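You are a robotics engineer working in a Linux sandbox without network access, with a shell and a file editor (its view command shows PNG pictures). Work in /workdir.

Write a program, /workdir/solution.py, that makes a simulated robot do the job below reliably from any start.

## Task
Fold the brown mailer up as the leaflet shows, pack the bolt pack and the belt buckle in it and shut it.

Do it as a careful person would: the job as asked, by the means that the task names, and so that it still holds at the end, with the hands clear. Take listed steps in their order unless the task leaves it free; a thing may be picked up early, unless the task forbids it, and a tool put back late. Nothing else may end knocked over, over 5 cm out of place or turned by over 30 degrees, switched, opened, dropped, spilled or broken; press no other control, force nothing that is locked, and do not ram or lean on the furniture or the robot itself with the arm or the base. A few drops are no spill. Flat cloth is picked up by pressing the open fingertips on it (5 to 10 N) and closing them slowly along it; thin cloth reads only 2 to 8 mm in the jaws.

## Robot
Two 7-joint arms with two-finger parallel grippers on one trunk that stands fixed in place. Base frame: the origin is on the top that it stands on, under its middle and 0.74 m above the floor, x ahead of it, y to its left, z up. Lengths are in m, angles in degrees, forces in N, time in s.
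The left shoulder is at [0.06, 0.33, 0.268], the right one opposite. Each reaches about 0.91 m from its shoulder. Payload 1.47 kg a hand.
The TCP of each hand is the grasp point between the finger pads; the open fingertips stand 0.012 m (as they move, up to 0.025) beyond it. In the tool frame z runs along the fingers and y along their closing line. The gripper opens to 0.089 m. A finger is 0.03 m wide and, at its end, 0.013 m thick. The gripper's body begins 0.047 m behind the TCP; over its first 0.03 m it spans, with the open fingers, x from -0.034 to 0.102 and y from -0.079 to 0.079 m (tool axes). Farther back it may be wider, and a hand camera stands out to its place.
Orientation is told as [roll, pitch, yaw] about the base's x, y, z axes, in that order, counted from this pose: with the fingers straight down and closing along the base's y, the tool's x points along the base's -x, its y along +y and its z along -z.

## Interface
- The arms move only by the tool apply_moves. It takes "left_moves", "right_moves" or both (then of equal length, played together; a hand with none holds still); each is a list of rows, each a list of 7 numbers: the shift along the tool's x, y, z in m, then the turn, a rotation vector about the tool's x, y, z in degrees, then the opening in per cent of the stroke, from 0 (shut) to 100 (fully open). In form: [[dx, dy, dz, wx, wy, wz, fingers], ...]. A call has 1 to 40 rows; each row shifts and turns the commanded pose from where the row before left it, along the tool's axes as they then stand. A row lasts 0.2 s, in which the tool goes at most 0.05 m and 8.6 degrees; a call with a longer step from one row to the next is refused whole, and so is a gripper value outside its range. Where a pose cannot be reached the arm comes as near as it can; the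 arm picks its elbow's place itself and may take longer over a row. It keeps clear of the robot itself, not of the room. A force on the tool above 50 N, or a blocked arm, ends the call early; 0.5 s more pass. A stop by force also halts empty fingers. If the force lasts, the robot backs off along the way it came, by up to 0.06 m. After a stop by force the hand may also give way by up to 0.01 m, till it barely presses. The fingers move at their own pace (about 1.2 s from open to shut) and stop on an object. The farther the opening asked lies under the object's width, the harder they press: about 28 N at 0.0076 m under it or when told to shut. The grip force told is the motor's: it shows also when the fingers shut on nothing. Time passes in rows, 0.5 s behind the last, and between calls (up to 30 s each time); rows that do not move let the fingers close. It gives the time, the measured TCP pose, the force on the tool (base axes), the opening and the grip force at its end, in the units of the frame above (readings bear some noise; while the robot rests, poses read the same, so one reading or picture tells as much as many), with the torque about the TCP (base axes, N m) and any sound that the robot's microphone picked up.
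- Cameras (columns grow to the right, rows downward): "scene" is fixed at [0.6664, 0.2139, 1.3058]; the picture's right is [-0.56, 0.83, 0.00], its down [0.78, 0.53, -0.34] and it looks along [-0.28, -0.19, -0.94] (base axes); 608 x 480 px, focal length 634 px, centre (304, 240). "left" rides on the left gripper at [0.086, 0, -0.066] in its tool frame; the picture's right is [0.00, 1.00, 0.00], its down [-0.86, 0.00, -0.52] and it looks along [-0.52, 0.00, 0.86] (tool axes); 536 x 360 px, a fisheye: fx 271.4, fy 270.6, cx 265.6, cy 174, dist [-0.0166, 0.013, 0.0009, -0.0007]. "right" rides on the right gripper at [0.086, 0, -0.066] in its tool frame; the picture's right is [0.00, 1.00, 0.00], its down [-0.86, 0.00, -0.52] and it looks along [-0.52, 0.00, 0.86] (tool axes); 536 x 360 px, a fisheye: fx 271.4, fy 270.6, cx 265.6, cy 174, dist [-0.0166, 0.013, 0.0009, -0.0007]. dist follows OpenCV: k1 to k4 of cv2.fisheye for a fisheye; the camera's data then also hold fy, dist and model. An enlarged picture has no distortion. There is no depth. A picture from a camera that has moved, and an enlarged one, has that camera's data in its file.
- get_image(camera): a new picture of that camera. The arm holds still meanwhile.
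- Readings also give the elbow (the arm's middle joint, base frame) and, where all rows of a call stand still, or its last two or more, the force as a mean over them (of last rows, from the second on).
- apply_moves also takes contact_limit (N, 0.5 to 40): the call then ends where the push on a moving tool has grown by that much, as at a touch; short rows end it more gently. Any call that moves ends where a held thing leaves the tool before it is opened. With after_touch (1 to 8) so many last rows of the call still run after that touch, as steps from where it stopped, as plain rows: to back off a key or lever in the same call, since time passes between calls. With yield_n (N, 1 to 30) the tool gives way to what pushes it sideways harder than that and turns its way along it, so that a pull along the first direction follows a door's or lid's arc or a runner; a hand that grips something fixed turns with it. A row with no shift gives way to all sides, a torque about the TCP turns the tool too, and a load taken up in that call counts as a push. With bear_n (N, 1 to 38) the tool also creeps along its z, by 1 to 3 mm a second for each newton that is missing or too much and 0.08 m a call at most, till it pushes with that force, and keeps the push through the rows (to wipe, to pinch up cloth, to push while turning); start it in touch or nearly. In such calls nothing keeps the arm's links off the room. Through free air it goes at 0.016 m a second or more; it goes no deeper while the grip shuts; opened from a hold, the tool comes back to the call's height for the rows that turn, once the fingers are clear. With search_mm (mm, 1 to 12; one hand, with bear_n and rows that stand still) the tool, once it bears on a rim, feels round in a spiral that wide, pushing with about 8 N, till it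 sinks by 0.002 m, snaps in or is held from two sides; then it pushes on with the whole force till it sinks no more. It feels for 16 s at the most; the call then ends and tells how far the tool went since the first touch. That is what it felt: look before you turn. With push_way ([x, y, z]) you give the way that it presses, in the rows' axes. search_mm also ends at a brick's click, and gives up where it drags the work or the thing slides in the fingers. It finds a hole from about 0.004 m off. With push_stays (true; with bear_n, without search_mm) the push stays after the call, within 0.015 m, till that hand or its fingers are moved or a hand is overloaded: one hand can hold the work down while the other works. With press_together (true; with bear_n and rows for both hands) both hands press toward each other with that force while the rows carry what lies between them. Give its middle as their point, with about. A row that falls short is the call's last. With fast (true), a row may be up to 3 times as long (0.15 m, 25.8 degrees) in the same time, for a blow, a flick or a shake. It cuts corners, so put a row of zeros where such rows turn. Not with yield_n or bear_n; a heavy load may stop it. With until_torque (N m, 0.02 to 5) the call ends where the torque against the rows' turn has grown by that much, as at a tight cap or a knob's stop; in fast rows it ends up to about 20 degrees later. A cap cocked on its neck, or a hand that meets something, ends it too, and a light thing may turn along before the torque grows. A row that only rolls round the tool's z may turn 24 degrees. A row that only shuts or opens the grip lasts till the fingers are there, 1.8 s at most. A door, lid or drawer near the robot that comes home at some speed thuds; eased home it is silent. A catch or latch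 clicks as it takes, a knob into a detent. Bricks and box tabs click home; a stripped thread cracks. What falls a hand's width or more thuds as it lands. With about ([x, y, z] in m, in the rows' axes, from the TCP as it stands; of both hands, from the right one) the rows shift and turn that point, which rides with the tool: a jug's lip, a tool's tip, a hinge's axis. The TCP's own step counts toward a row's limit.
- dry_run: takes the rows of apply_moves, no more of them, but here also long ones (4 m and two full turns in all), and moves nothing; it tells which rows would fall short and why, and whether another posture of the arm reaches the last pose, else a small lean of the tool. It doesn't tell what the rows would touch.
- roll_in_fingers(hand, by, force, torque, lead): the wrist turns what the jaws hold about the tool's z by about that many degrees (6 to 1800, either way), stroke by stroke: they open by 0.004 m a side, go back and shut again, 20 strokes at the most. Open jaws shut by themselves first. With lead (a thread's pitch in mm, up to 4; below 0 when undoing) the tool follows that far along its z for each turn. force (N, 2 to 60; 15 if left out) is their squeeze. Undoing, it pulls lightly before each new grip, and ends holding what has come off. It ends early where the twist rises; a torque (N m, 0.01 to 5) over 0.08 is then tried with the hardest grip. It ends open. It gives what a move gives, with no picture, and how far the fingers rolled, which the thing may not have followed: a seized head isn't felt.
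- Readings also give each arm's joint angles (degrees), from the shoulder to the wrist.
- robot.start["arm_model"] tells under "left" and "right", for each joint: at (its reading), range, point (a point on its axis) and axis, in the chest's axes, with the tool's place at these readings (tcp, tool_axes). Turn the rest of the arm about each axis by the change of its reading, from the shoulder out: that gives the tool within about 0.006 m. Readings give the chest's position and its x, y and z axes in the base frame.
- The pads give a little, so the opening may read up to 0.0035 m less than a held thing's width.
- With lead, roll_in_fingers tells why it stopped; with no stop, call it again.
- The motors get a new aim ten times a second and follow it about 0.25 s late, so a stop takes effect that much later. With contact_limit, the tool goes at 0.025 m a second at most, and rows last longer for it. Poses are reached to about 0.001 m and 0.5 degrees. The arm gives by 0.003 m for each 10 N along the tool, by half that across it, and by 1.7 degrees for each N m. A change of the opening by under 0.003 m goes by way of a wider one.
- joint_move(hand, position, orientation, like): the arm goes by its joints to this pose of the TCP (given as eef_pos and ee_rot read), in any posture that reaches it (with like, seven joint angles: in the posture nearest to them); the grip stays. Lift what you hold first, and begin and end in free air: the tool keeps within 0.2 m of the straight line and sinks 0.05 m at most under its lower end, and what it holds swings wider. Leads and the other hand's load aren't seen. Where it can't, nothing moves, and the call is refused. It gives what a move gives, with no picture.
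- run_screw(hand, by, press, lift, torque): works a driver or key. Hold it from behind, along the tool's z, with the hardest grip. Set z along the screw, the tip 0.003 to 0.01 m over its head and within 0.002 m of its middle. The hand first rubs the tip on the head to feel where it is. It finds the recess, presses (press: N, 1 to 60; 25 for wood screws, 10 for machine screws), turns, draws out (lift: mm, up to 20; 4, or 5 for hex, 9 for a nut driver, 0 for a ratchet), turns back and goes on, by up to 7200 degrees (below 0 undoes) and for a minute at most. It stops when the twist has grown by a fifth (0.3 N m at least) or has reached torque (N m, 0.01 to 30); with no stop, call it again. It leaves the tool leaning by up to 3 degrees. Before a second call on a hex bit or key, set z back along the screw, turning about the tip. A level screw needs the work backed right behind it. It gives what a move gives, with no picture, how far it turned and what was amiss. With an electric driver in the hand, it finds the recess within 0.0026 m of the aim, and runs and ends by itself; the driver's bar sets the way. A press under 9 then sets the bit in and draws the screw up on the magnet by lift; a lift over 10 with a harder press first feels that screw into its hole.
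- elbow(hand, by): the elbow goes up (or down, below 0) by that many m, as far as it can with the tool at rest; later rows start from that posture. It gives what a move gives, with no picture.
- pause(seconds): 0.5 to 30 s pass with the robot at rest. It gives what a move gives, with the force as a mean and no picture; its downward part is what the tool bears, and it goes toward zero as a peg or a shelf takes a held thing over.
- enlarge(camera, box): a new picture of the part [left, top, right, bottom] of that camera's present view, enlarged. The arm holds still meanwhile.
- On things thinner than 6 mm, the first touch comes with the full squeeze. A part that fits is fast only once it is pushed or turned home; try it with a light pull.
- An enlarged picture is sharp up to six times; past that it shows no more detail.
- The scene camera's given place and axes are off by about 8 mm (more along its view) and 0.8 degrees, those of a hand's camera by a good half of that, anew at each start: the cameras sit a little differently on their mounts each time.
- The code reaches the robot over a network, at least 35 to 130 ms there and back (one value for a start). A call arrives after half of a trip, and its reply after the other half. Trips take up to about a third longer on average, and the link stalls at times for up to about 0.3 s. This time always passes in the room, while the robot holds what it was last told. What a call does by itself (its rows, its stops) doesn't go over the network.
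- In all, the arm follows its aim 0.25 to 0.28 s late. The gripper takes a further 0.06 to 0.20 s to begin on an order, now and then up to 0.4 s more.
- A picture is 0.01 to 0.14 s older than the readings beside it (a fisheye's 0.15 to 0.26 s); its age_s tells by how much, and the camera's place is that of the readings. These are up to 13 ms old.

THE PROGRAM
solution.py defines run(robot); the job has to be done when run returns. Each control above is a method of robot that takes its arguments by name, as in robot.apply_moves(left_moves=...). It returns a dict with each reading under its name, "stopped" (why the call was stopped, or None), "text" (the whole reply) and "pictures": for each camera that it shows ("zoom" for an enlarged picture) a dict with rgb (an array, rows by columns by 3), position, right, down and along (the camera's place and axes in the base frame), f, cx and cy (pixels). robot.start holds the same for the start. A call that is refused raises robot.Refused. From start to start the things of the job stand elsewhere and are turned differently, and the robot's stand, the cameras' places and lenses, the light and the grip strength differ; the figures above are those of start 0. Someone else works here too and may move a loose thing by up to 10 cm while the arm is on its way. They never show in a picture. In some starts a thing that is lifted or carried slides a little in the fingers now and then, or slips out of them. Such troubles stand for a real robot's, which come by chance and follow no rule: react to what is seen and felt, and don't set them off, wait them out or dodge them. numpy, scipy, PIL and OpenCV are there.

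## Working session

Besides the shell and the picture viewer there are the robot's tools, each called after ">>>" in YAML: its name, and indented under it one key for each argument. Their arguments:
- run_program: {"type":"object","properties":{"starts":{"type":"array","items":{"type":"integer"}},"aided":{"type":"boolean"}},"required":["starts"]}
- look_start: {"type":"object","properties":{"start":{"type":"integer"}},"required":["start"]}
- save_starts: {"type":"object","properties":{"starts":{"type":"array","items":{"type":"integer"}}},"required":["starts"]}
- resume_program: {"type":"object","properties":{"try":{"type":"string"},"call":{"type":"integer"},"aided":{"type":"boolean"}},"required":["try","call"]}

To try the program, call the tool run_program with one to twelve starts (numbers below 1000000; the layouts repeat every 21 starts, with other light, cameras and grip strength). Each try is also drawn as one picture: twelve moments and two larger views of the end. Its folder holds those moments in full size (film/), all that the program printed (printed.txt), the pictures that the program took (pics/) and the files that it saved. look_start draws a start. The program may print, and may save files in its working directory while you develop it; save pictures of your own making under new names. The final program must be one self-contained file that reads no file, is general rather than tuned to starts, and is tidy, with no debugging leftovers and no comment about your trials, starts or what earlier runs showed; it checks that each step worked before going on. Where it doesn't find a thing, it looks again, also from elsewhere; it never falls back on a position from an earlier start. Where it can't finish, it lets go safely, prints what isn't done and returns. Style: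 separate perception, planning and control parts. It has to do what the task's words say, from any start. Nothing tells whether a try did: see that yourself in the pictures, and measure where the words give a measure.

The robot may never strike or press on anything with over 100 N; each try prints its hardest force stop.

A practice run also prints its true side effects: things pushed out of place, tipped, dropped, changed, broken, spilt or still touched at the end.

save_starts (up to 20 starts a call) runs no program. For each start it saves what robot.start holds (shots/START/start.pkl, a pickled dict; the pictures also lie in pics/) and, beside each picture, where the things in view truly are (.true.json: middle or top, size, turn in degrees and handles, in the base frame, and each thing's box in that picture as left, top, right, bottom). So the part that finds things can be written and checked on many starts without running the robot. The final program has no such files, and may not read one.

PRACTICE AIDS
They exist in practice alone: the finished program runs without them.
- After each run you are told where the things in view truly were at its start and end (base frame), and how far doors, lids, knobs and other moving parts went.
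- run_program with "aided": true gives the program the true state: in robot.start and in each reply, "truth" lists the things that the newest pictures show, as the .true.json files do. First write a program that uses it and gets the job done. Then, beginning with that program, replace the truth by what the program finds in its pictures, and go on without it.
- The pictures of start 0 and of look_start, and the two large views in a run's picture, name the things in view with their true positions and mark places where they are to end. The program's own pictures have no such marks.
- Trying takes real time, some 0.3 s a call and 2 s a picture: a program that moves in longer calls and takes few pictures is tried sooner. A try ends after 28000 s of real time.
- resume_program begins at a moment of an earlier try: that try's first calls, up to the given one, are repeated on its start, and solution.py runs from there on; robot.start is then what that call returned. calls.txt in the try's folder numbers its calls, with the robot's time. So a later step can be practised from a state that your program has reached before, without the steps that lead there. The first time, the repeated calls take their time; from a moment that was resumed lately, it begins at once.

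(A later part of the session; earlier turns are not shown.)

View /workdir/runs/080_start170/film.png

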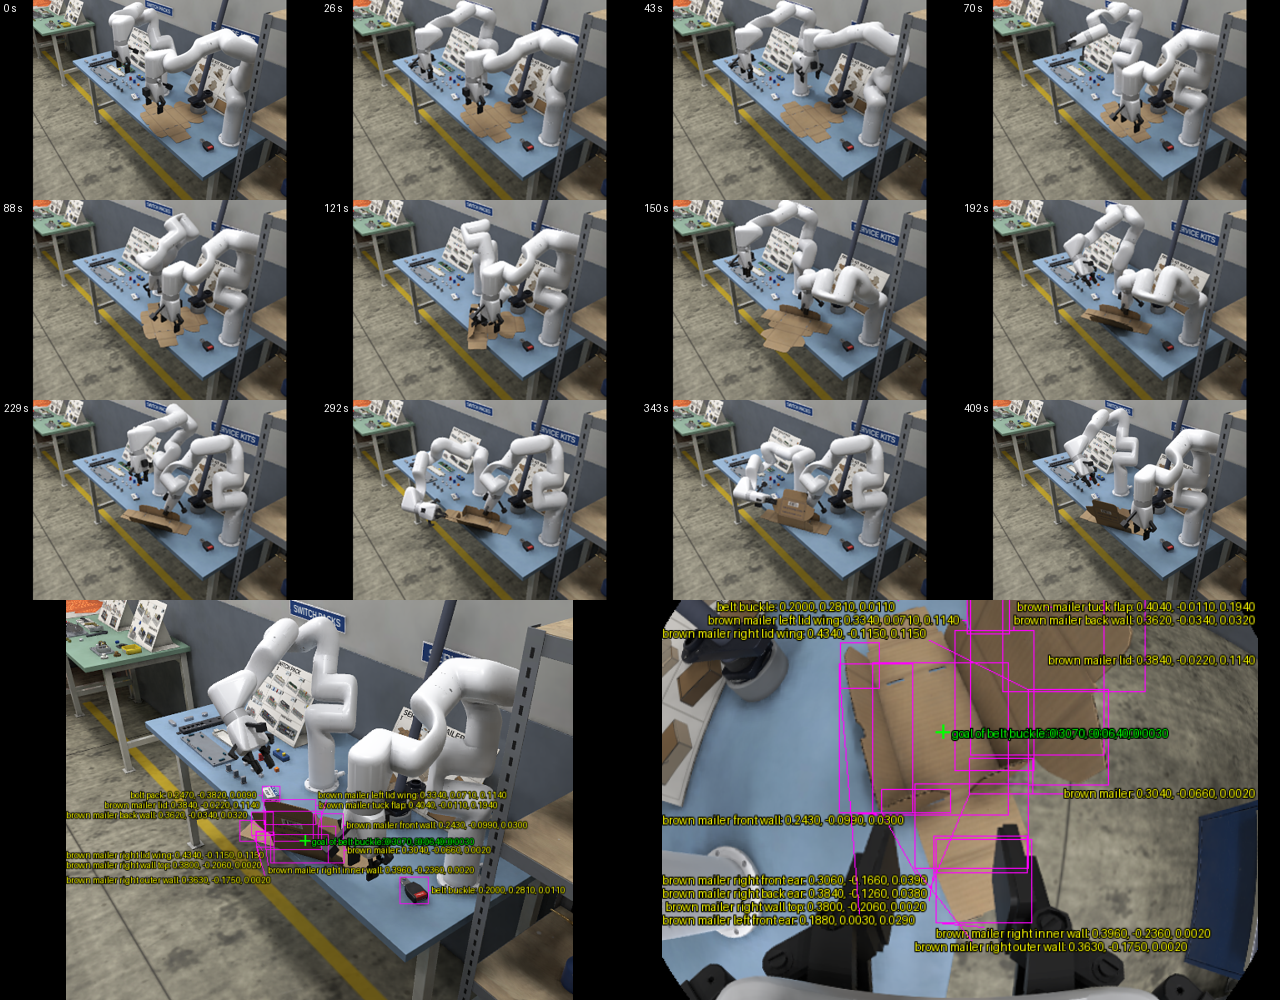

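```bash
cd /workdir && cat src/f_job.py | sed -n 1,300p
```

```text
# ====================================================================== the job

class Job:
    """The steps of the job. The left hand holds the mailer and the right hand folds it."""

    def __init__(self, robot):
        self.arms = Arms(robot, Room())
        self.eyes = Eyes(self.arms)
        self.mailer, self.items = Mailer(), [bolt_pack(), belt_buckle()]
        self.shift, self.bulge = 0., (0, 0)
        self.side = 0          # the side of the mailer that faces the right arm, once it is at a work place
        self.clicks_before = {}    # for each side wall that has been begun
        self.carrier = None    # the arm that has picked an item up
        self.free_half = 1     # the side of the mailer's floor that takes the next item
        self.doubted = np.inf  # where a close look last missed an item; a fresh search that ends there overrules it
        self.hold = None       # while the left hand holds the front wall: its pose for an angle of that wall

    @property
    def room(self):
        return self.arms.room

    @property
    def box(self):
        return self.mailer.frame

    def steps(self):
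        """Each step: its name, the folds to look at again before another try, the method and its arguments."""
        pack, buckle = self.items
        return [('measuring the table', None, self.measure_table),
                ('looking round', None, self.survey),
                ('folding the front wall', None, self.raise_front_wall),
                ('folding the back wall', ['back', 'lid'], self.raise_back_wall),
                ('folding the first ears', [], self.fold_ears, 1),
                ('setting the back wall upright', ['back', 'lid'], self.tilt_lid, True),
                ('locking the first side wall', [], self.roll_wall, 1),
                ('laying the lid back', ['lid'], self.tilt_lid, False),
                ('turning the mailer round', None, self.turn_round, 1),
                ('folding the second ears', [], self.fold_ears, -1),
                ('locking the second side wall', [], self.roll_wall, -1),
                ('folding the tuck flap', ['lid', 'tuck'], self.fold_tuck, -1),
                ('folding the first wing', ['lid', ('wing', -1)], self.fold_wing, -1, False),
                ('turning the mailer back', None, self.turn_round, -1),
                ('packing the bolt pack', [], self.pack, pack),
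                ('packing the belt buckle', [], self.pack, buckle),
                ('folding the second wing', ['lid', ('wing', 1)], self.fold_wing, 1, True),
                ('shutting the lid', ['lid', 'tuck'], self.shut)]

    # ------------------------------------------------------------------ helpers

    def right(self, stroke, *names, **options):
        for name in names:
            self.arms.move('right', stroke[name], **options)

    def pinch(self, stroke, what):
        """Goes the stroke's approach and shuts the right hand on a single layer of card."""
        self.right(stroke, 'approach')
        self.arms.grip('right', 0)
        self.arms.feel('right', what, .0015, .006)

    def mind(self):
        """Has the arms keep clear of the mailer as it stands now."""
        placed, finished = self.mailer.placements(), ('outer', -1) in self.mailer.fixed
        self.room.work = [('tray', self.box.axes, self.box.origin, TRAY if finished else OPEN_TRAY)]
        self.room.work += [('lid', *placed[i], self.mailer.slabs[i].bounds) for i in self.mailer.branch('lid')]

    def look(self, *folds):
        """Sees where the mailer is, and how the named folds stand."""
        self.mind()
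        azimuth = self.box.yaw + {1: -20, -1: 200}[self.side] if self.side else -45
        self.eyes.find_mailer(self.mailer, azimuth, folds)
        self.mind()

    def check(self, folds):
        """`folds` gives the angle that each fold should have now and the least that will do."""
        for key, (angle, _) in folds.items():
            self.mailer[key] = angle
        self.look(*folds)
        for key, (_, least) in folds.items():
            if self.mailer[key] < least:
                raise Trouble(f'the {key if isinstance(key, str) else key[0]} panel stands at {self.mailer[key]:.0f} degrees')

    def take_hold(self, side, aside=0., **grip):
        """Has the left hand hold the mailer by its front wall, upright, at the work place for this side.

        Where the left hand cannot fetch the mailer, the right hand brings it. A place `aside` needs no holding hand."""
        goal = work_place(self.room, side, self.shift + aside)
        for _ in range(7):
            by = wrap(goal.yaw - self.box.yaw)
            there = (np.linalg.norm(goal.origin - self.box.origin) < (.02 if self.hold else .01)
                     and abs(by) < (7 if self.hold else 4))
            if there and (aside or self.hold and self.hold.keywords == grip and self.arms.opening('left') > .0015):
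                return
            if self.hold:
                self.let_go()
                self.look('front')
                continue
            frames = [self.box] + ([] if there else slide(self.box, goal, by, (0, 0) if self.side else self.bulge))
            frames, angle = [frame.mirrored(side) for frame in frames], min(self.mailer['front'], 86)
            self.arms.park('right')
            try:
                arm, stroke = 'left', self.arms.prepare('left', carry_stroke(frames, angle, grip),
                                                        margin=.005 if there else .012, suits=self.room.elbow_clear)
            except NoWay:
                self.arms.park('left')
                arm, stroke = 'right', self.arms.prepare('right', carry_stroke(frames, angle, grip | dict(u=.035, lean=0)),
                                                         either_way=True)
            try:
                self.arms.reach(arm, stroke['approach'])
                self.arms.grip(arm, 0)
                self.arms.feel(arm, 'the front wall', .0015, .006)
                self.arms.move(arm, stroke['carry'], step=.02, carrying=True)
                self.mailer.put(frames[-1])
                self.mailer['front'], self.side = 90, side
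                if arm == 'left':
                    self.hold = partial(holder, frames[-1], **grip)
                else:
                    self.arms.move(arm, stroke['leave'], step=.02)
                    self.mailer['front'] = angle
            except Trouble as trouble:
                print(trouble)
                self.arms.withdraw(arm)
                self.arms.park(arm)
            self.look('front')
        raise Trouble('the mailer does not come to its work place')

    def recover(self):
        """After trouble, sets down what a hand carries and takes the hands out of the work; the holding hand stays."""
        carrier, self.carrier = self.carrier, None
        for arm in ('right',) if self.hold else ('right', 'left'):
            hand = self.arms.aim[arm]
            if arm == carrier and self.arms.opening(arm) > .01:
                with suppress(Trouble):
                    self.arms.move(arm, [hand.shifted((.025 - hand.p[2]) * UP)], step=.005, contact_limit=4.)
                self.arms.withdraw(arm)
            elif hand.p[2] < .1 or self.room.depth_in_work(hand.p) > -.04:
                self.arms.withdraw(arm)
        if self.side and not self.hold:
            with suppress(NoWay):
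                self.arms.park('left')

    def let_go(self):
        if self.hold:
            hold, self.hold = self.hold, None
            self.arms.move('left', [hold(87)])
            self.arms.grip('left', .056)
            self.mailer['front'] = 90 if self.mailer.fixed else 65
            self.arms.move('left', [self.arms.aim['left'].backed(.08)], step=.02)
            self.arms.park('left')

    # ------------------------------------------------------------------ steps

    def measure_table(self):
        """Measures the right camera and the table, which tells where the shelf is. Till then the left arm keeps still."""
        pictures = list(islice(self.eyes.pictures('right', (.2, .22, 0), [(-90, 45), (-110, 45), (-70, 40), (-90, 32)], .52), 1))
        pictures += self.eyes.calibrate('right', self.mailer)
        self.arms.room = Room(table_edge(pictures, 0, np.arange(-.4, .36, .004)),
                              table_edge(pictures, 1, np.arange(.12, .3, .002)))

    def survey(self):
        """Measures the left camera and finds the things to be packed."""
        self.arms.park('right')
        self.arms.leave_shelf()
        self.eyes.calibrate('left', self.mailer)
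        for item, y in zip(self.items, (-.28, .3)):
            if not self.eyes.find_item(item, self.box, (.2, y)):
                raise Trouble(f'the {item.name} is not found')
        self.arms.park('left')

    def drag(self):
        goal = pinch_place(self.room, self.box)
        for u in (-.125, .125, 0) if abs(wrap(goal.yaw - self.box.yaw)) > 8 else (0, -.125):
            try:
                stroke = self.arms.prepare('right', drag_stroke(self.room, self.box, goal, u), either_way=True, margin=.012)
                break
            except NoWay:
                continue
        else:
            raise NoWay('the right arm does not reach the blank')
        self.right(stroke, 'approach', step=.02)
        if self.arms.move('right', [self.arms.aim['right'].shifted(-.012 * UP)], step=.003, contact_limit=2.):
            sink = self.arms.aim['right'].p - stroke['drag'][0].p - .002 * UP
            self.arms.move('right', [hand.shifted(sink) for hand in stroke['drag']], step=.008, swing=4)
            self.mailer.put(stroke_end(self.box, stroke['drag']))
        self.arms.move('right', [self.arms.aim['right'].backed(.1)], step=.02)

    def reach_front_wall(self):
        """Draws the blank forward and round till a finger can get under its front wall. Gives the stroke that folds it."""
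        for _ in range(10):
            self.look(*['front'] if self.mailer['front'] else [])
            angle = self.mailer['front']
            if self.box.to_base(on_front_wall(.06, 0, .036))[0] > self.room.front + .02 or angle > 25:
                try:
                    strokes = [front_wall_stroke(self.box, skew - self.box.yaw, angle) for skew in (42, 50, 58)]
                    return self.arms.prepare('right', *strokes, margin=.02)
                except NoWay:
                    pass
            self.drag()
        raise Trouble('the blank does not follow the fingers')

    def raise_front_wall(self):
        stroke = self.reach_front_wall()
        self.pinch(stroke, 'the front wall')
        self.mailer['front'] = 40
        self.right(stroke, 'fold', 'ease', 'leave')
        self.check({'front': (72, 50)})
        self.shift, self.bulge = way_round(self.room, self.box, self.items)

    def raise_back_wall(self):
        self.take_hold(1, lean=4)
        stroke = self.arms.prepare('right', back_wall_stroke(self.box, *self.lid_angles()))
        self.pinch(stroke, 'the wing')
        self.right(stroke, 'lift')
        self.arms.move('left', [self.hold(85), self.hold(80)])
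        self.right(stroke, 'fold')
        self.arms.wait(10)
        self.right(stroke, 'ease', 'leave')
        self.arms.move('left', [self.hold(85), self.hold(90)])
        self.mailer['lid'] = -38
        self.check({'back': (84, 70), 'lid': (-38, -90)})

    def fold_ears(self, side):
        self.take_hold(side)
        box = self.box.mirrored(side)
        for out in (-1, 1):
            stroke = self.arms.prepare('right', ear_stroke(box, out))
            self.right(stroke, 'approach', 'fold')
            self.arms.wait(10)
            self.right(stroke, 'leave')
        self.check({('front ear', side): (88, 55), ('back ear', side): (88, 55)})

    def tilt_lid(self, upright):
        """A lid that leans back draws the back wall with it, whose ear then stands too high for the first side wall."""
        self.take_hold(1)
        stroke = self.arms.prepare('right', lid_tilt_stroke(self.box, *self.lid_angles(), upright))
        self.pinch(stroke, 'the wing')
        self.right(stroke, 'fold')
        self.arms.wait(.5 if upright else 8)
        self.right(stroke, 'ease', 'leave')
        self.check({'back': (84, 78), 'lid': (0, -20)} if upright else {'lid': (-38, -90)})

    def roll_wall(self, side):
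        self.take_hold(side)
        stroke = self.arms.prepare('right', side_wall_stroke(self.box.mirrored(side), side in self.clicks_before))
        clicks = self.clicks_before.setdefault(side, self.arms.clicks)
        self.mailer['outer', side], self.mailer['top', side], self.mailer['inner', side] = 55, 60, 40
        self.right(stroke, 'approach', 'lift')
        for _ in range(3):
            self.right(stroke, 'crease', step=.004)
            self.arms.wait(4)
            self.right(stroke, 'ease', 'roll', step=.006)
            if self.arms.opening('right') < .039 and self.arms.force('right')[2] < 9:
                break
            self.arms.move('right', stroke['roll'][::-1] + stroke['ease'][-1:], step=.006)
        else:
            raise Trouble('the side wall does not roll in')
        self.right(stroke, 'squeeze', step=.002)
        self.arms.feel('right', 'the rolled side wall', .006, .013)
        self.right(stroke, 'draw', step=.002)
        self.right(stroke, 'release')
        firm_presses = 0
        for shift in (0, 0, .002, -.002):
            press, leave = ([hand.shifted(self.box.axes @ (side * shift, 0, 0)) for hand in stroke[name]]
                            for name in ('press', 'leave'))
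            self.arms.move('right', press, step=.004)
            firm_presses += self.arms.force('right')[2] > 15
            self.arms.move('right', leave)
            if firm_presses == 2:
                break
        if self.arms.clicks < clicks + 2:
            raise Trouble('the tabs of the side wall have not clicked')
        self.mailer.fix({(name, side): 90 for name in ('outer', 'top', 'inner', 'front ear', 'back ear')}
                        | {'front': 90, 'back': 85})
        self.look()

    def turn_round(self, side):
        """Turns the mailer by a finished side wall, the lid passing outside, till the other side is at hand."""
        self.let_go()
        self.look()
        goal = work_place(self.room, -side, self.shift)
        goal = Frame(max(goal.x, .26), goal.y, goal.yaw)
        by = -side * ((side * (self.box.yaw - goal.yaw) + 90) % 360 - 90)
        stroke = self.arms.prepare('right', turn_stroke(self.box.mirrored(side), slide(self.box, goal, by)), either_way=True)
        self.arms.reach('right', stroke['approach'])
        self.arms.grip('right', 0)
        self.arms.feel('right', 'the side wall', .006, .014)
        self.right(stroke, 'carry', step=.02, swing=7, carrying=True)
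        self.right(stroke, 'leave')
        self.mailer.put(goal)
        self.side = -side
        self.look()

    def lid_angles(self):
        return self.mailer['back'], self.mailer['back'] + self.mailer['lid']

    def fold_tuck(self, side):
        stroke = self.arms.prepare('right', tuck_stroke(self.box.mirrored(side), *self.lid_angles()))
        self.pinch(stroke, 'the tuck flap')
        self.right(stroke, 'fold')
```

```bash
cd /workdir && ls runs/080_start170 runs/080_start170/pics | tr '\n' ' '; tail -n 110 runs/080_start170/calls.txt | cut -c1-170
```

```text
runs/080_start170: calls.txt film film.png pics printed.txt solution.py  runs/080_start170/pics: 000_left.json 000_left.png 000_right.json 000_right.png 000_scene.json 000_scene.png 003_right.json 003_right.png 007_right.json 007_right.png 010_right.json 010_right.png 014_right.json 014_right.png 019_right.json 019_right.png 026_left.json 026_left.png 030_left.json 030_left.png 033_left.json 033_left.png 037_left.json 037_left.png 042_right.json 042_right.png 047_left.json 047_left.png 052_right.json 052_right.png 065_right.json 065_right.png 076_right.json 076_right.png 093_right.json 093_right.png 106_right.json 106_right.png 126_right.json 126_right.png 129_right.json 129_right.png 139_right.json 139_right.png 152_right.json 152_right.png 171_right.json 171_right.png 184_right.json 184_right.png 188_right.json 188_right.png 200_right.json 200_right.png 203_right.json 203_right.png 215_right.json 215_right.png 218_right.json 218_right.png 230_right.json 230_right.png 233_right.json 233_right.png 245_right.json 245_right.png 105 197.5 s apply_moves
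106 199.0 s apply_moves
107 200.4 s apply_moves
108 203.2 s joint_move
109 204.6 s joint_move
110 206.8 s joint_move
111 208.2 s joint_move
112 209.3 s pause
113 209.3 s get_image
114 212.7 s joint_move
115 215.4 s joint_move
116 217.8 s joint_move
117 219.3 s apply_moves
118 219.4 s dry_run
119 223.0 s apply_moves
120 224.7 s apply_moves
121 225.6 s apply_moves
122 228.7 s joint_move
123 229.7 s pause
124 229.8 s get_image
125 235.3 s joint_move
126 236.7 s apply_moves
127 236.8 s dry_run
128 239.5 s apply_moves
129 243.3 s apply_moves
130 253.9 s pause
131 256.7 s apply_moves
132 258.4 s joint_move
133 258.5 s dry_run
134 260.7 s apply_moves
135 265.5 s apply_moves
136 276.0 s pause
137 279.0 s apply_moves
138 281.2 s joint_move
139 282.2 s pause
140 282.3 s get_image
141 285.4 s joint_move
142 286.8 s apply_moves
143 286.9 s dry_run
144 290.1 s apply_moves
145 291.6 s apply_moves
146 297.2 s apply_moves
147 298.3 s pause
148 300.3 s apply_moves
149 302.6 s apply_moves
150 304.9 s joint_move
151 306.0 s pause
152 306.1 s get_image
153 307.5 s joint_move
154 308.6 s pause
155 308.7 s get_image
156 311.6 s joint_move
157 311.7 s dry_run
158 314.9 s apply_moves
159 316.4 s apply_moves
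160 320.4 s apply_moves
161 321.5 s pause
162 323.5 s apply_moves
163 325.9 s apply_moves
164 328.0 s joint_move
165 329.0 s pause
166 329.1 s get_image
167 330.5 s joint_move
168 331.6 s pause
169 331.7 s get_image
170 334.6 s joint_move
171 334.7 s dry_run
172 337.9 s apply_moves
173 339.5 s apply_moves
174 343.4 s apply_moves
175 344.5 s pause
176 346.5 s apply_moves
177 349.0 s apply_moves
178 351.1 s joint_move
179 352.2 s pause
180 352.3 s get_image
181 353.9 s joint_move
182 355.0 s pause
183 355.1 s get_image
184 357.9 s joint_move
185 358.0 s dry_run
186 361.2 s apply_moves
187 362.8 s apply_moves
188 366.8 s apply_moves
189 367.8 s pause
190 369.8 s apply_moves
191 372.2 s apply_moves
192 374.3 s joint_move
193 375.4 s pause
194 375.4 s get_image
195 376.9 s joint_move
196 377.9 s pause
197 378.0 s get_image
198 380.9 s joint_move
199 381.0 s dry_run
200 384.2 s apply_moves
201 385.7 s apply_moves
202 389.7 s apply_moves
203 390.8 s pause
204 392.8 s apply_moves
205 395.2 s apply_moves
206 397.4 s joint_move
207 398.4 s pause
208 398.5 s get_image
209 399.8 s apply_moves
210 401.4 s apply_moves
211 402.8 s apply_moves
212 405.8 s joint_move
213 407.8 s joint_move
214 409.4 s joint_move
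```

```bash
cd /workdir && grep -n "def lid_tilt_stroke" -B42 -A28 src/d_strokes.py; sed -n 300,480p src/f_job.py
```

```text
89-    """Pinches the front wall where it overhangs the table, and folds it from `angle` to well past upright."""
90-    def pinch(angle, width=0.):
91-        along = slant(180 - angle)
92-        return box.hand(on_front_wall(.06, angle, .036), along * cos(skew) + U * sin(skew),
93-                        U * cos(skew) - along * sin(skew), width)
94-    start = pinch(angle, .03)
95-    return dict(approach=[start.backed(.06).shifted(.1 * UP), start.backed(.06), start],
96-                fold=[pinch(a) for a in np.linspace(angle, 130, 14)],
97-                ease=[pinch(a) for a in range(120, 79, -10)],
98-                leave=[pinch(80, .03), pinch(80, .03).backed(.09)])
99-
100-
101-def holder(box, angle, width=0., u=-.046, reach=.028, lean=22):
102-    """The hand that holds the mailer by its front wall and leans away from the side that is worked on."""
103-    return box.hand(on_front_wall(u, angle, reach), slant(180 - angle) * cos(lean) - U * sin(lean), -U, width)
104-
105-
106-def carry_stroke(frames, angle, grip):
107-    """Grips the front wall, which stands at about `angle`, and slides the mailer through the frames."""
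108-    start = holder(frames[0], 86, .05, **grip).shifted(frames[0].axes @ (0, -.04 * cos(angle), 0))
109-    end = holder(frames[-1], 86, .04, **grip)
110-    return dict(approach=[start.backed(.07), start],
111-                carry=[holder(frame, 90, **grip) for frame in frames],
112-                leave=[holder(frames[-1], 86, **grip), end, end.backed(.08)])
113-
114-
115-def lid_stroke(box, start, **ways):
116-    """Pinches the lid's wing and leads the back wall and the lid from `start` through these pairs of their angles."""
117-    def pinch(angles, width=0.):
118-        return box.hand(on_lid(.108, *angles, .072), U, slant(angles[1]), width)
119-    first, last = pinch(start, .04), pinch(ways['ease'][-1], .04)
120-    return dict(approach=[first.backed(.05).shifted(.08 * UP), first.backed(.05), first],
121-                **{name: [pinch(angles) for angles in way] for name, way in ways.items()}, leave=[last, last.backed(.06)])
122-
123-
124-def back_wall_stroke(box, wall, lid):
125-    """Folds the back wall as far as it goes, by way of the lid."""
126-    return lid_stroke(box, (wall, lid), lift=np.linspace((wall, lid), (70, 70), 8),
127-                      fold=[(a, 75) for a in (80, 90, 100, 110, 120, 130, 140, 148, 154)],
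128-                      ease=[(140, 73), (125, 68), (105, 62), (88, 55)])
129-
130-
131:def lid_tilt_stroke(box, wall, lid, upright):
132-    """Sets the back wall and the lid upright, or lays the lid back. The lid's crease springs back by about 28 degrees."""
133-    end, past = ((90, 88), (90, 118)) if upright else ((wall, wall - 38), (wall, wall - 66))
134-    return lid_stroke(box, (wall, lid), fold=np.linspace((wall, lid), past, 9), ease=np.linspace(past, end, 4))
135-
136-
137-def ear_stroke(box, out):
138-    """Sweeps the front (out = -1) or back (out = 1) ear round with the shut fingers, far past square."""
139-    def paddle(angle):
140-        rise, roll, swing = 36, 0, 0
141-        if out > 0:
142-            rise, roll = np.interp(angle, (50, 110), (29, 36)), np.interp(angle, (40, 80), (30, 0))
143-            swing = np.interp(angle, (0, 50, 100), (0, -15, 0))
144-        along, outward = bearing(-out * angle, 0), bearing(out * (90 - angle), 0)
145-        aim = bearing(swing, rise), slant(90 - roll)
146-        R = Frame(0, 0, 0).hand((0, 0, 0), *aim).R
147-        clear = CARD / 2 + .015 * abs(outward @ R[:, 0]) + .008 * abs(outward @ R[:, 1])
148-        return box.hand(np.array([.09, out * HALF_DEPTH, .022 if out > 0 else .034]) + .038 * along + clear * outward, *aim)
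149-    start = paddle(0).shifted(box.axes @ (0, out * .022, 0))
150-    return dict(approach=[start.shifted(box.axes @ (.07, 0, .05 * (out < 0))), start.shifted(box.axes @ (.05, 0, 0)), start],
151-                fold=[paddle(a) for a in (0, 20, 40, 60, 80, 100, 120, 135, 160 if out > 0 else 153)],
152-                leave=[paddle(120), paddle(90), paddle(90).shifted(box.axes @ (.075, 0, .01))])
153-
154-
155-def astride(box, u, z, pitch=90, width=.034):
156-    """The hand astride the side wall, told by the tip of its inner finger."""
157-    middle = np.array([u, 0, z]) - width / 2 * bearing(0, pitch + 90)
158-    return box.hand(middle, bearing(0, pitch) - np.interp(pitch, (45, 65), (0, .2)) * V, -V, width)
159-
        self.right(stroke, 'fold')
        self.arms.wait(3)
        self.right(stroke, 'ease', 'leave')
        self.check({'tuck': (62, 40)})

    def fold_wing(self, side, last):
        """Folds a wing of the lid so that it stays. After the last one, the lid is tipped forwards."""
        self.take_hold(side, **(OVER_ITEMS if last else {}))
        box = self.box.mirrored(side)
        if self.mailer['wing', side] < 25:
            stroke = self.arms.prepare('right', wing_bend_stroke(box, *self.lid_angles()))
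            self.pinch(stroke, 'the wing')
            self.right(stroke, 'fold', 'ease', 'leave')
        stroke = self.arms.prepare('right', wing_squeeze_stroke(box, *self.lid_angles(), last))
        self.right(stroke, 'approach', 'sweep', 'squeeze')
        if last:
            self.let_go()
            self.right(stroke, 'lower')
            self.mailer['lid'] = 29
        self.arms.wait(10)
        self.right(stroke, 'leave')
        self.check({'lid': (self.mailer['lid'], -90), ('wing', side): (96, 80)})

    def pack(self, item):
        """Lays the item on the mailer's floor. One that lies awkwardly is first brought into easy reach."""
        others = [other for other in self.items if other is not item]
        for _ in range(7):
            found = self.eyes.find_item(item, self.box, item.frame.origin, self.box.origin)
            if found and well_packed(self.box, item):
                self.free_half = -1 if self.box.from_base(item.frame.origin)[0] > 0 else 1
                self.make_room(item)
                return
            if found and not cramped(self.box, item, others) and self.fetch(item, others):
                self.look()
            elif not self.make_room(item):
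                if not found or item.level:
                    raise Trouble(f'the {item.name} ' + ('lies where it cannot be gripped' if found else 'is not found'))
                self.shove(item, others)
                self.look()
        raise Trouble(f'the {item.name} does not come to lie in the mailer')

    def make_room(self, item):
        """Slides the mailer away from an item that lies beside it, or else back to its work place. Tells whether it had to."""
        aside = step_aside(self.room, self.shift, item)
        if np.linalg.norm(work_place(self.room, 1, self.shift + aside).origin - self.box.origin) < .025:
            return False
        self.take_hold(1, aside, **OVER_ITEMS)
        self.let_go()
        self.look()
        return True

    def fetch(self, item, others):
        """Carries the item to its place in the mailer, or else to a free spot. Tells whether an arm could reach it."""
        place = self.box.to_base((self.free_half * (item.size[1] / 2 + .008), 0, 0))
        for arm, stroke, pick in self.hover(item, place, free_spots(self.room, self.box, item, others)):
            if not item.level and not confirm_item(item, self.eyes.picture(arm)):
                doubted, self.doubted = self.doubted, item.frame.origin
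                if np.linalg.norm(self.doubted - doubted) > .005:
                    raise Trouble(f'the {item.name} is not seen where it was')
            if self.arms.gets_through(arm, stroke | pick()):
                self.carry(item, arm, stroke | pick())
                return True
        return False

    def hover(self, item, place, spots):
        """Brings a hand over the item in one way after another, each with a stroke to its place or else to a free spot."""
        arms = sorted(OTHER, key=lambda arm: -abs(SHOULDER[arm][1] - item.frame.y))
        plans = [(arm, 0, way, True) for way in (1, -1) for arm in arms]
        plans += [(arm, lean, way, False) for lean in (0, 20, -20, 35, -35, 50, -50) for arm in arms for way in (1, -1)]
        for arm, lean, way, packed in plans:
            pick, at = pick_stroke(item, lean, way), AT_PACKING if item.level else AT_TABLE
            if not any(self.arms.postures(arm, [whole(pick)], None, at, .006 if packed else .014)):
                continue
            goals = [[Frame(*place[:2], self.box.yaw - 90 * way)]] if packed else \
                    [[Frame(*spot, item.frame.yaw + spin) for spin in (0, 60, -60, 120, -120)] for spot in spots]
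            for group in goals:
                strokes = [pick | rest for goal in group
                           for rest in place_strokes(self.room, self.box, item, lean, way, goal, packed)]
                try:
                    stroke = self.arms.prepare_past(arm, strokes, AT_PACKING if packed else at, .014)
                except NoWay:
                    continue
                yield arm, stroke, partial(pick_stroke, item, lean, way)
                break

    def shove(self, item, others):
        """Pushes an item that cannot be gripped towards a free spot."""
        for strokes, arm in product(shove_strokes(self.room, self.box, item, others), OTHER):
            try:
                stroke = self.arms.prepare_past(arm, strokes, AT_TABLE, .006)
            except NoWay:
                continue
            if self.arms.gets_through(arm, stroke):
                self.arms.move(arm, stroke['down'], step=.004, contact_limit=3.)
                start, short = self.arms.aim[arm].p, self.arms.aim[arm].p - stroke['down'][0].p
                self.arms.move(arm, [hand.shifted(short) for hand in stroke['push']], step=.005, contact_limit=15.)
                item.values[:2] += .7 * (self.arms.aim[arm].p - start)[:2]
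                self.arms.move(arm, [self.arms.aim[arm].shifted(stroke['leave'][0].p - stroke['push'][-1].p)])
                return self.arms.park(arm)
        raise NoWay(f'the {item.name} is out of reach')

    def carry(self, item, arm, stroke):
        """Picks the item up and takes it to the goal. If something is in the way there, it is put back."""
        held = f'the {item.name}', item.size[1] - .007, item.size[1] + .004
        self.arms.reach(arm, stroke['approach'] + stroke['down'], 8.)
        self.arms.grip(arm, 0)
        self.arms.feel(arm, *held)
        self.carrier, start = arm, item.frame
        try:
            self.arms.move(arm, stroke['lift'] + stroke['carry'], step=.02, swing=7, carrying=True)
        finally:
            item.put(stroke_end(start, stroke['down'] + [self.arms.aim[arm]]))
        self.arms.feel(arm, *held)
        self.arms.move(arm, stroke['lower'], step=.004, contact_limit=4.)
        if self.arms.aim[arm].p[2] > stroke['lower'][0].p[2] + .02:
            self.arms.move(arm, stroke['carry'][::-1] + stroke['lift'], step=.02, swing=7)
            self.arms.move(arm, [stroke['down'][0].opened(0.)], step=.004, contact_limit=4.)
            self.arms.grip(arm, stroke['down'][0].width)
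            self.arms.move(arm, stroke['approach'][::-1])
            item.put(start)
        else:
            above = (self.arms.aim[arm].p[2] - stroke['lower'][0].p[2]) * UP
            self.arms.move(arm, [hand.shifted(above) for hand in stroke['settle']], step=.003)
            self.arms.grip(arm, stroke['leave'][0].width)
            self.arms.move(arm, stroke['leave'][1:])
        self.carrier = None
        self.arms.park(arm)

    def shut(self):
        stroke = shut_stroke(self.box)
        _, posture = next(self.arms.postures('right', [whole(stroke)], None, AT_WORK, .004), (0, None))
        stop = self.arms.prepare('left', *backstop_strokes(self.box), clear_of=posture)
        self.arms.move('left', stop['approach'])
        stroke = self.arms.prepare('right', stroke, either_way=True)
        self.right(stroke, 'approach')
        self.right(stroke, 'lead', 'press', step=.004, swing=3)
        self.right(stroke, 'leave')
        propped = self.arms.move('right', stroke['seat'], step=.003, contact_limit=12.)
        self.right(stroke, 'away')
        self.arms.move('left', stop['leave'])
        self.mailer.fix({('wing', 1): 90, ('wing', -1): 90, 'front': 87, 'back': 86})
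        self.mailer['lid'] = 92
        self.mind()
        self.arms.park('left')
        if propped:
            raise Trouble('something keeps the lid from going right down')
        self.check({'lid': (92, 86), 'tuck': (87, 62)})
        self.arms.park('right')


def run(robot):
    job = Job(robot)
    steps = job.steps()
    failures = 0
    while steps and failures < 5:
        name, folds, step, *arguments = steps[0]
        try:
            if failures:
                job.recover()
                if folds is not None:
                    job.look(*folds)
            step(*arguments)
            steps, failures = steps[1:], 0
        except (Trouble, robot.Refused) as trouble:
            print(f'Trouble in {name}: {trouble}')
            failures += 1
    if steps:
        for way_out in (job.recover, job.let_go):
            try:
                way_out()
            except (Trouble, robot.Refused) as trouble:
                print(f'Trouble in letting go: {trouble}')
        print('Not done: ' + ', '.join(name for name, *_ in steps) + '.')
    else:
        print('The mailer is folded, packed and shut.')
```

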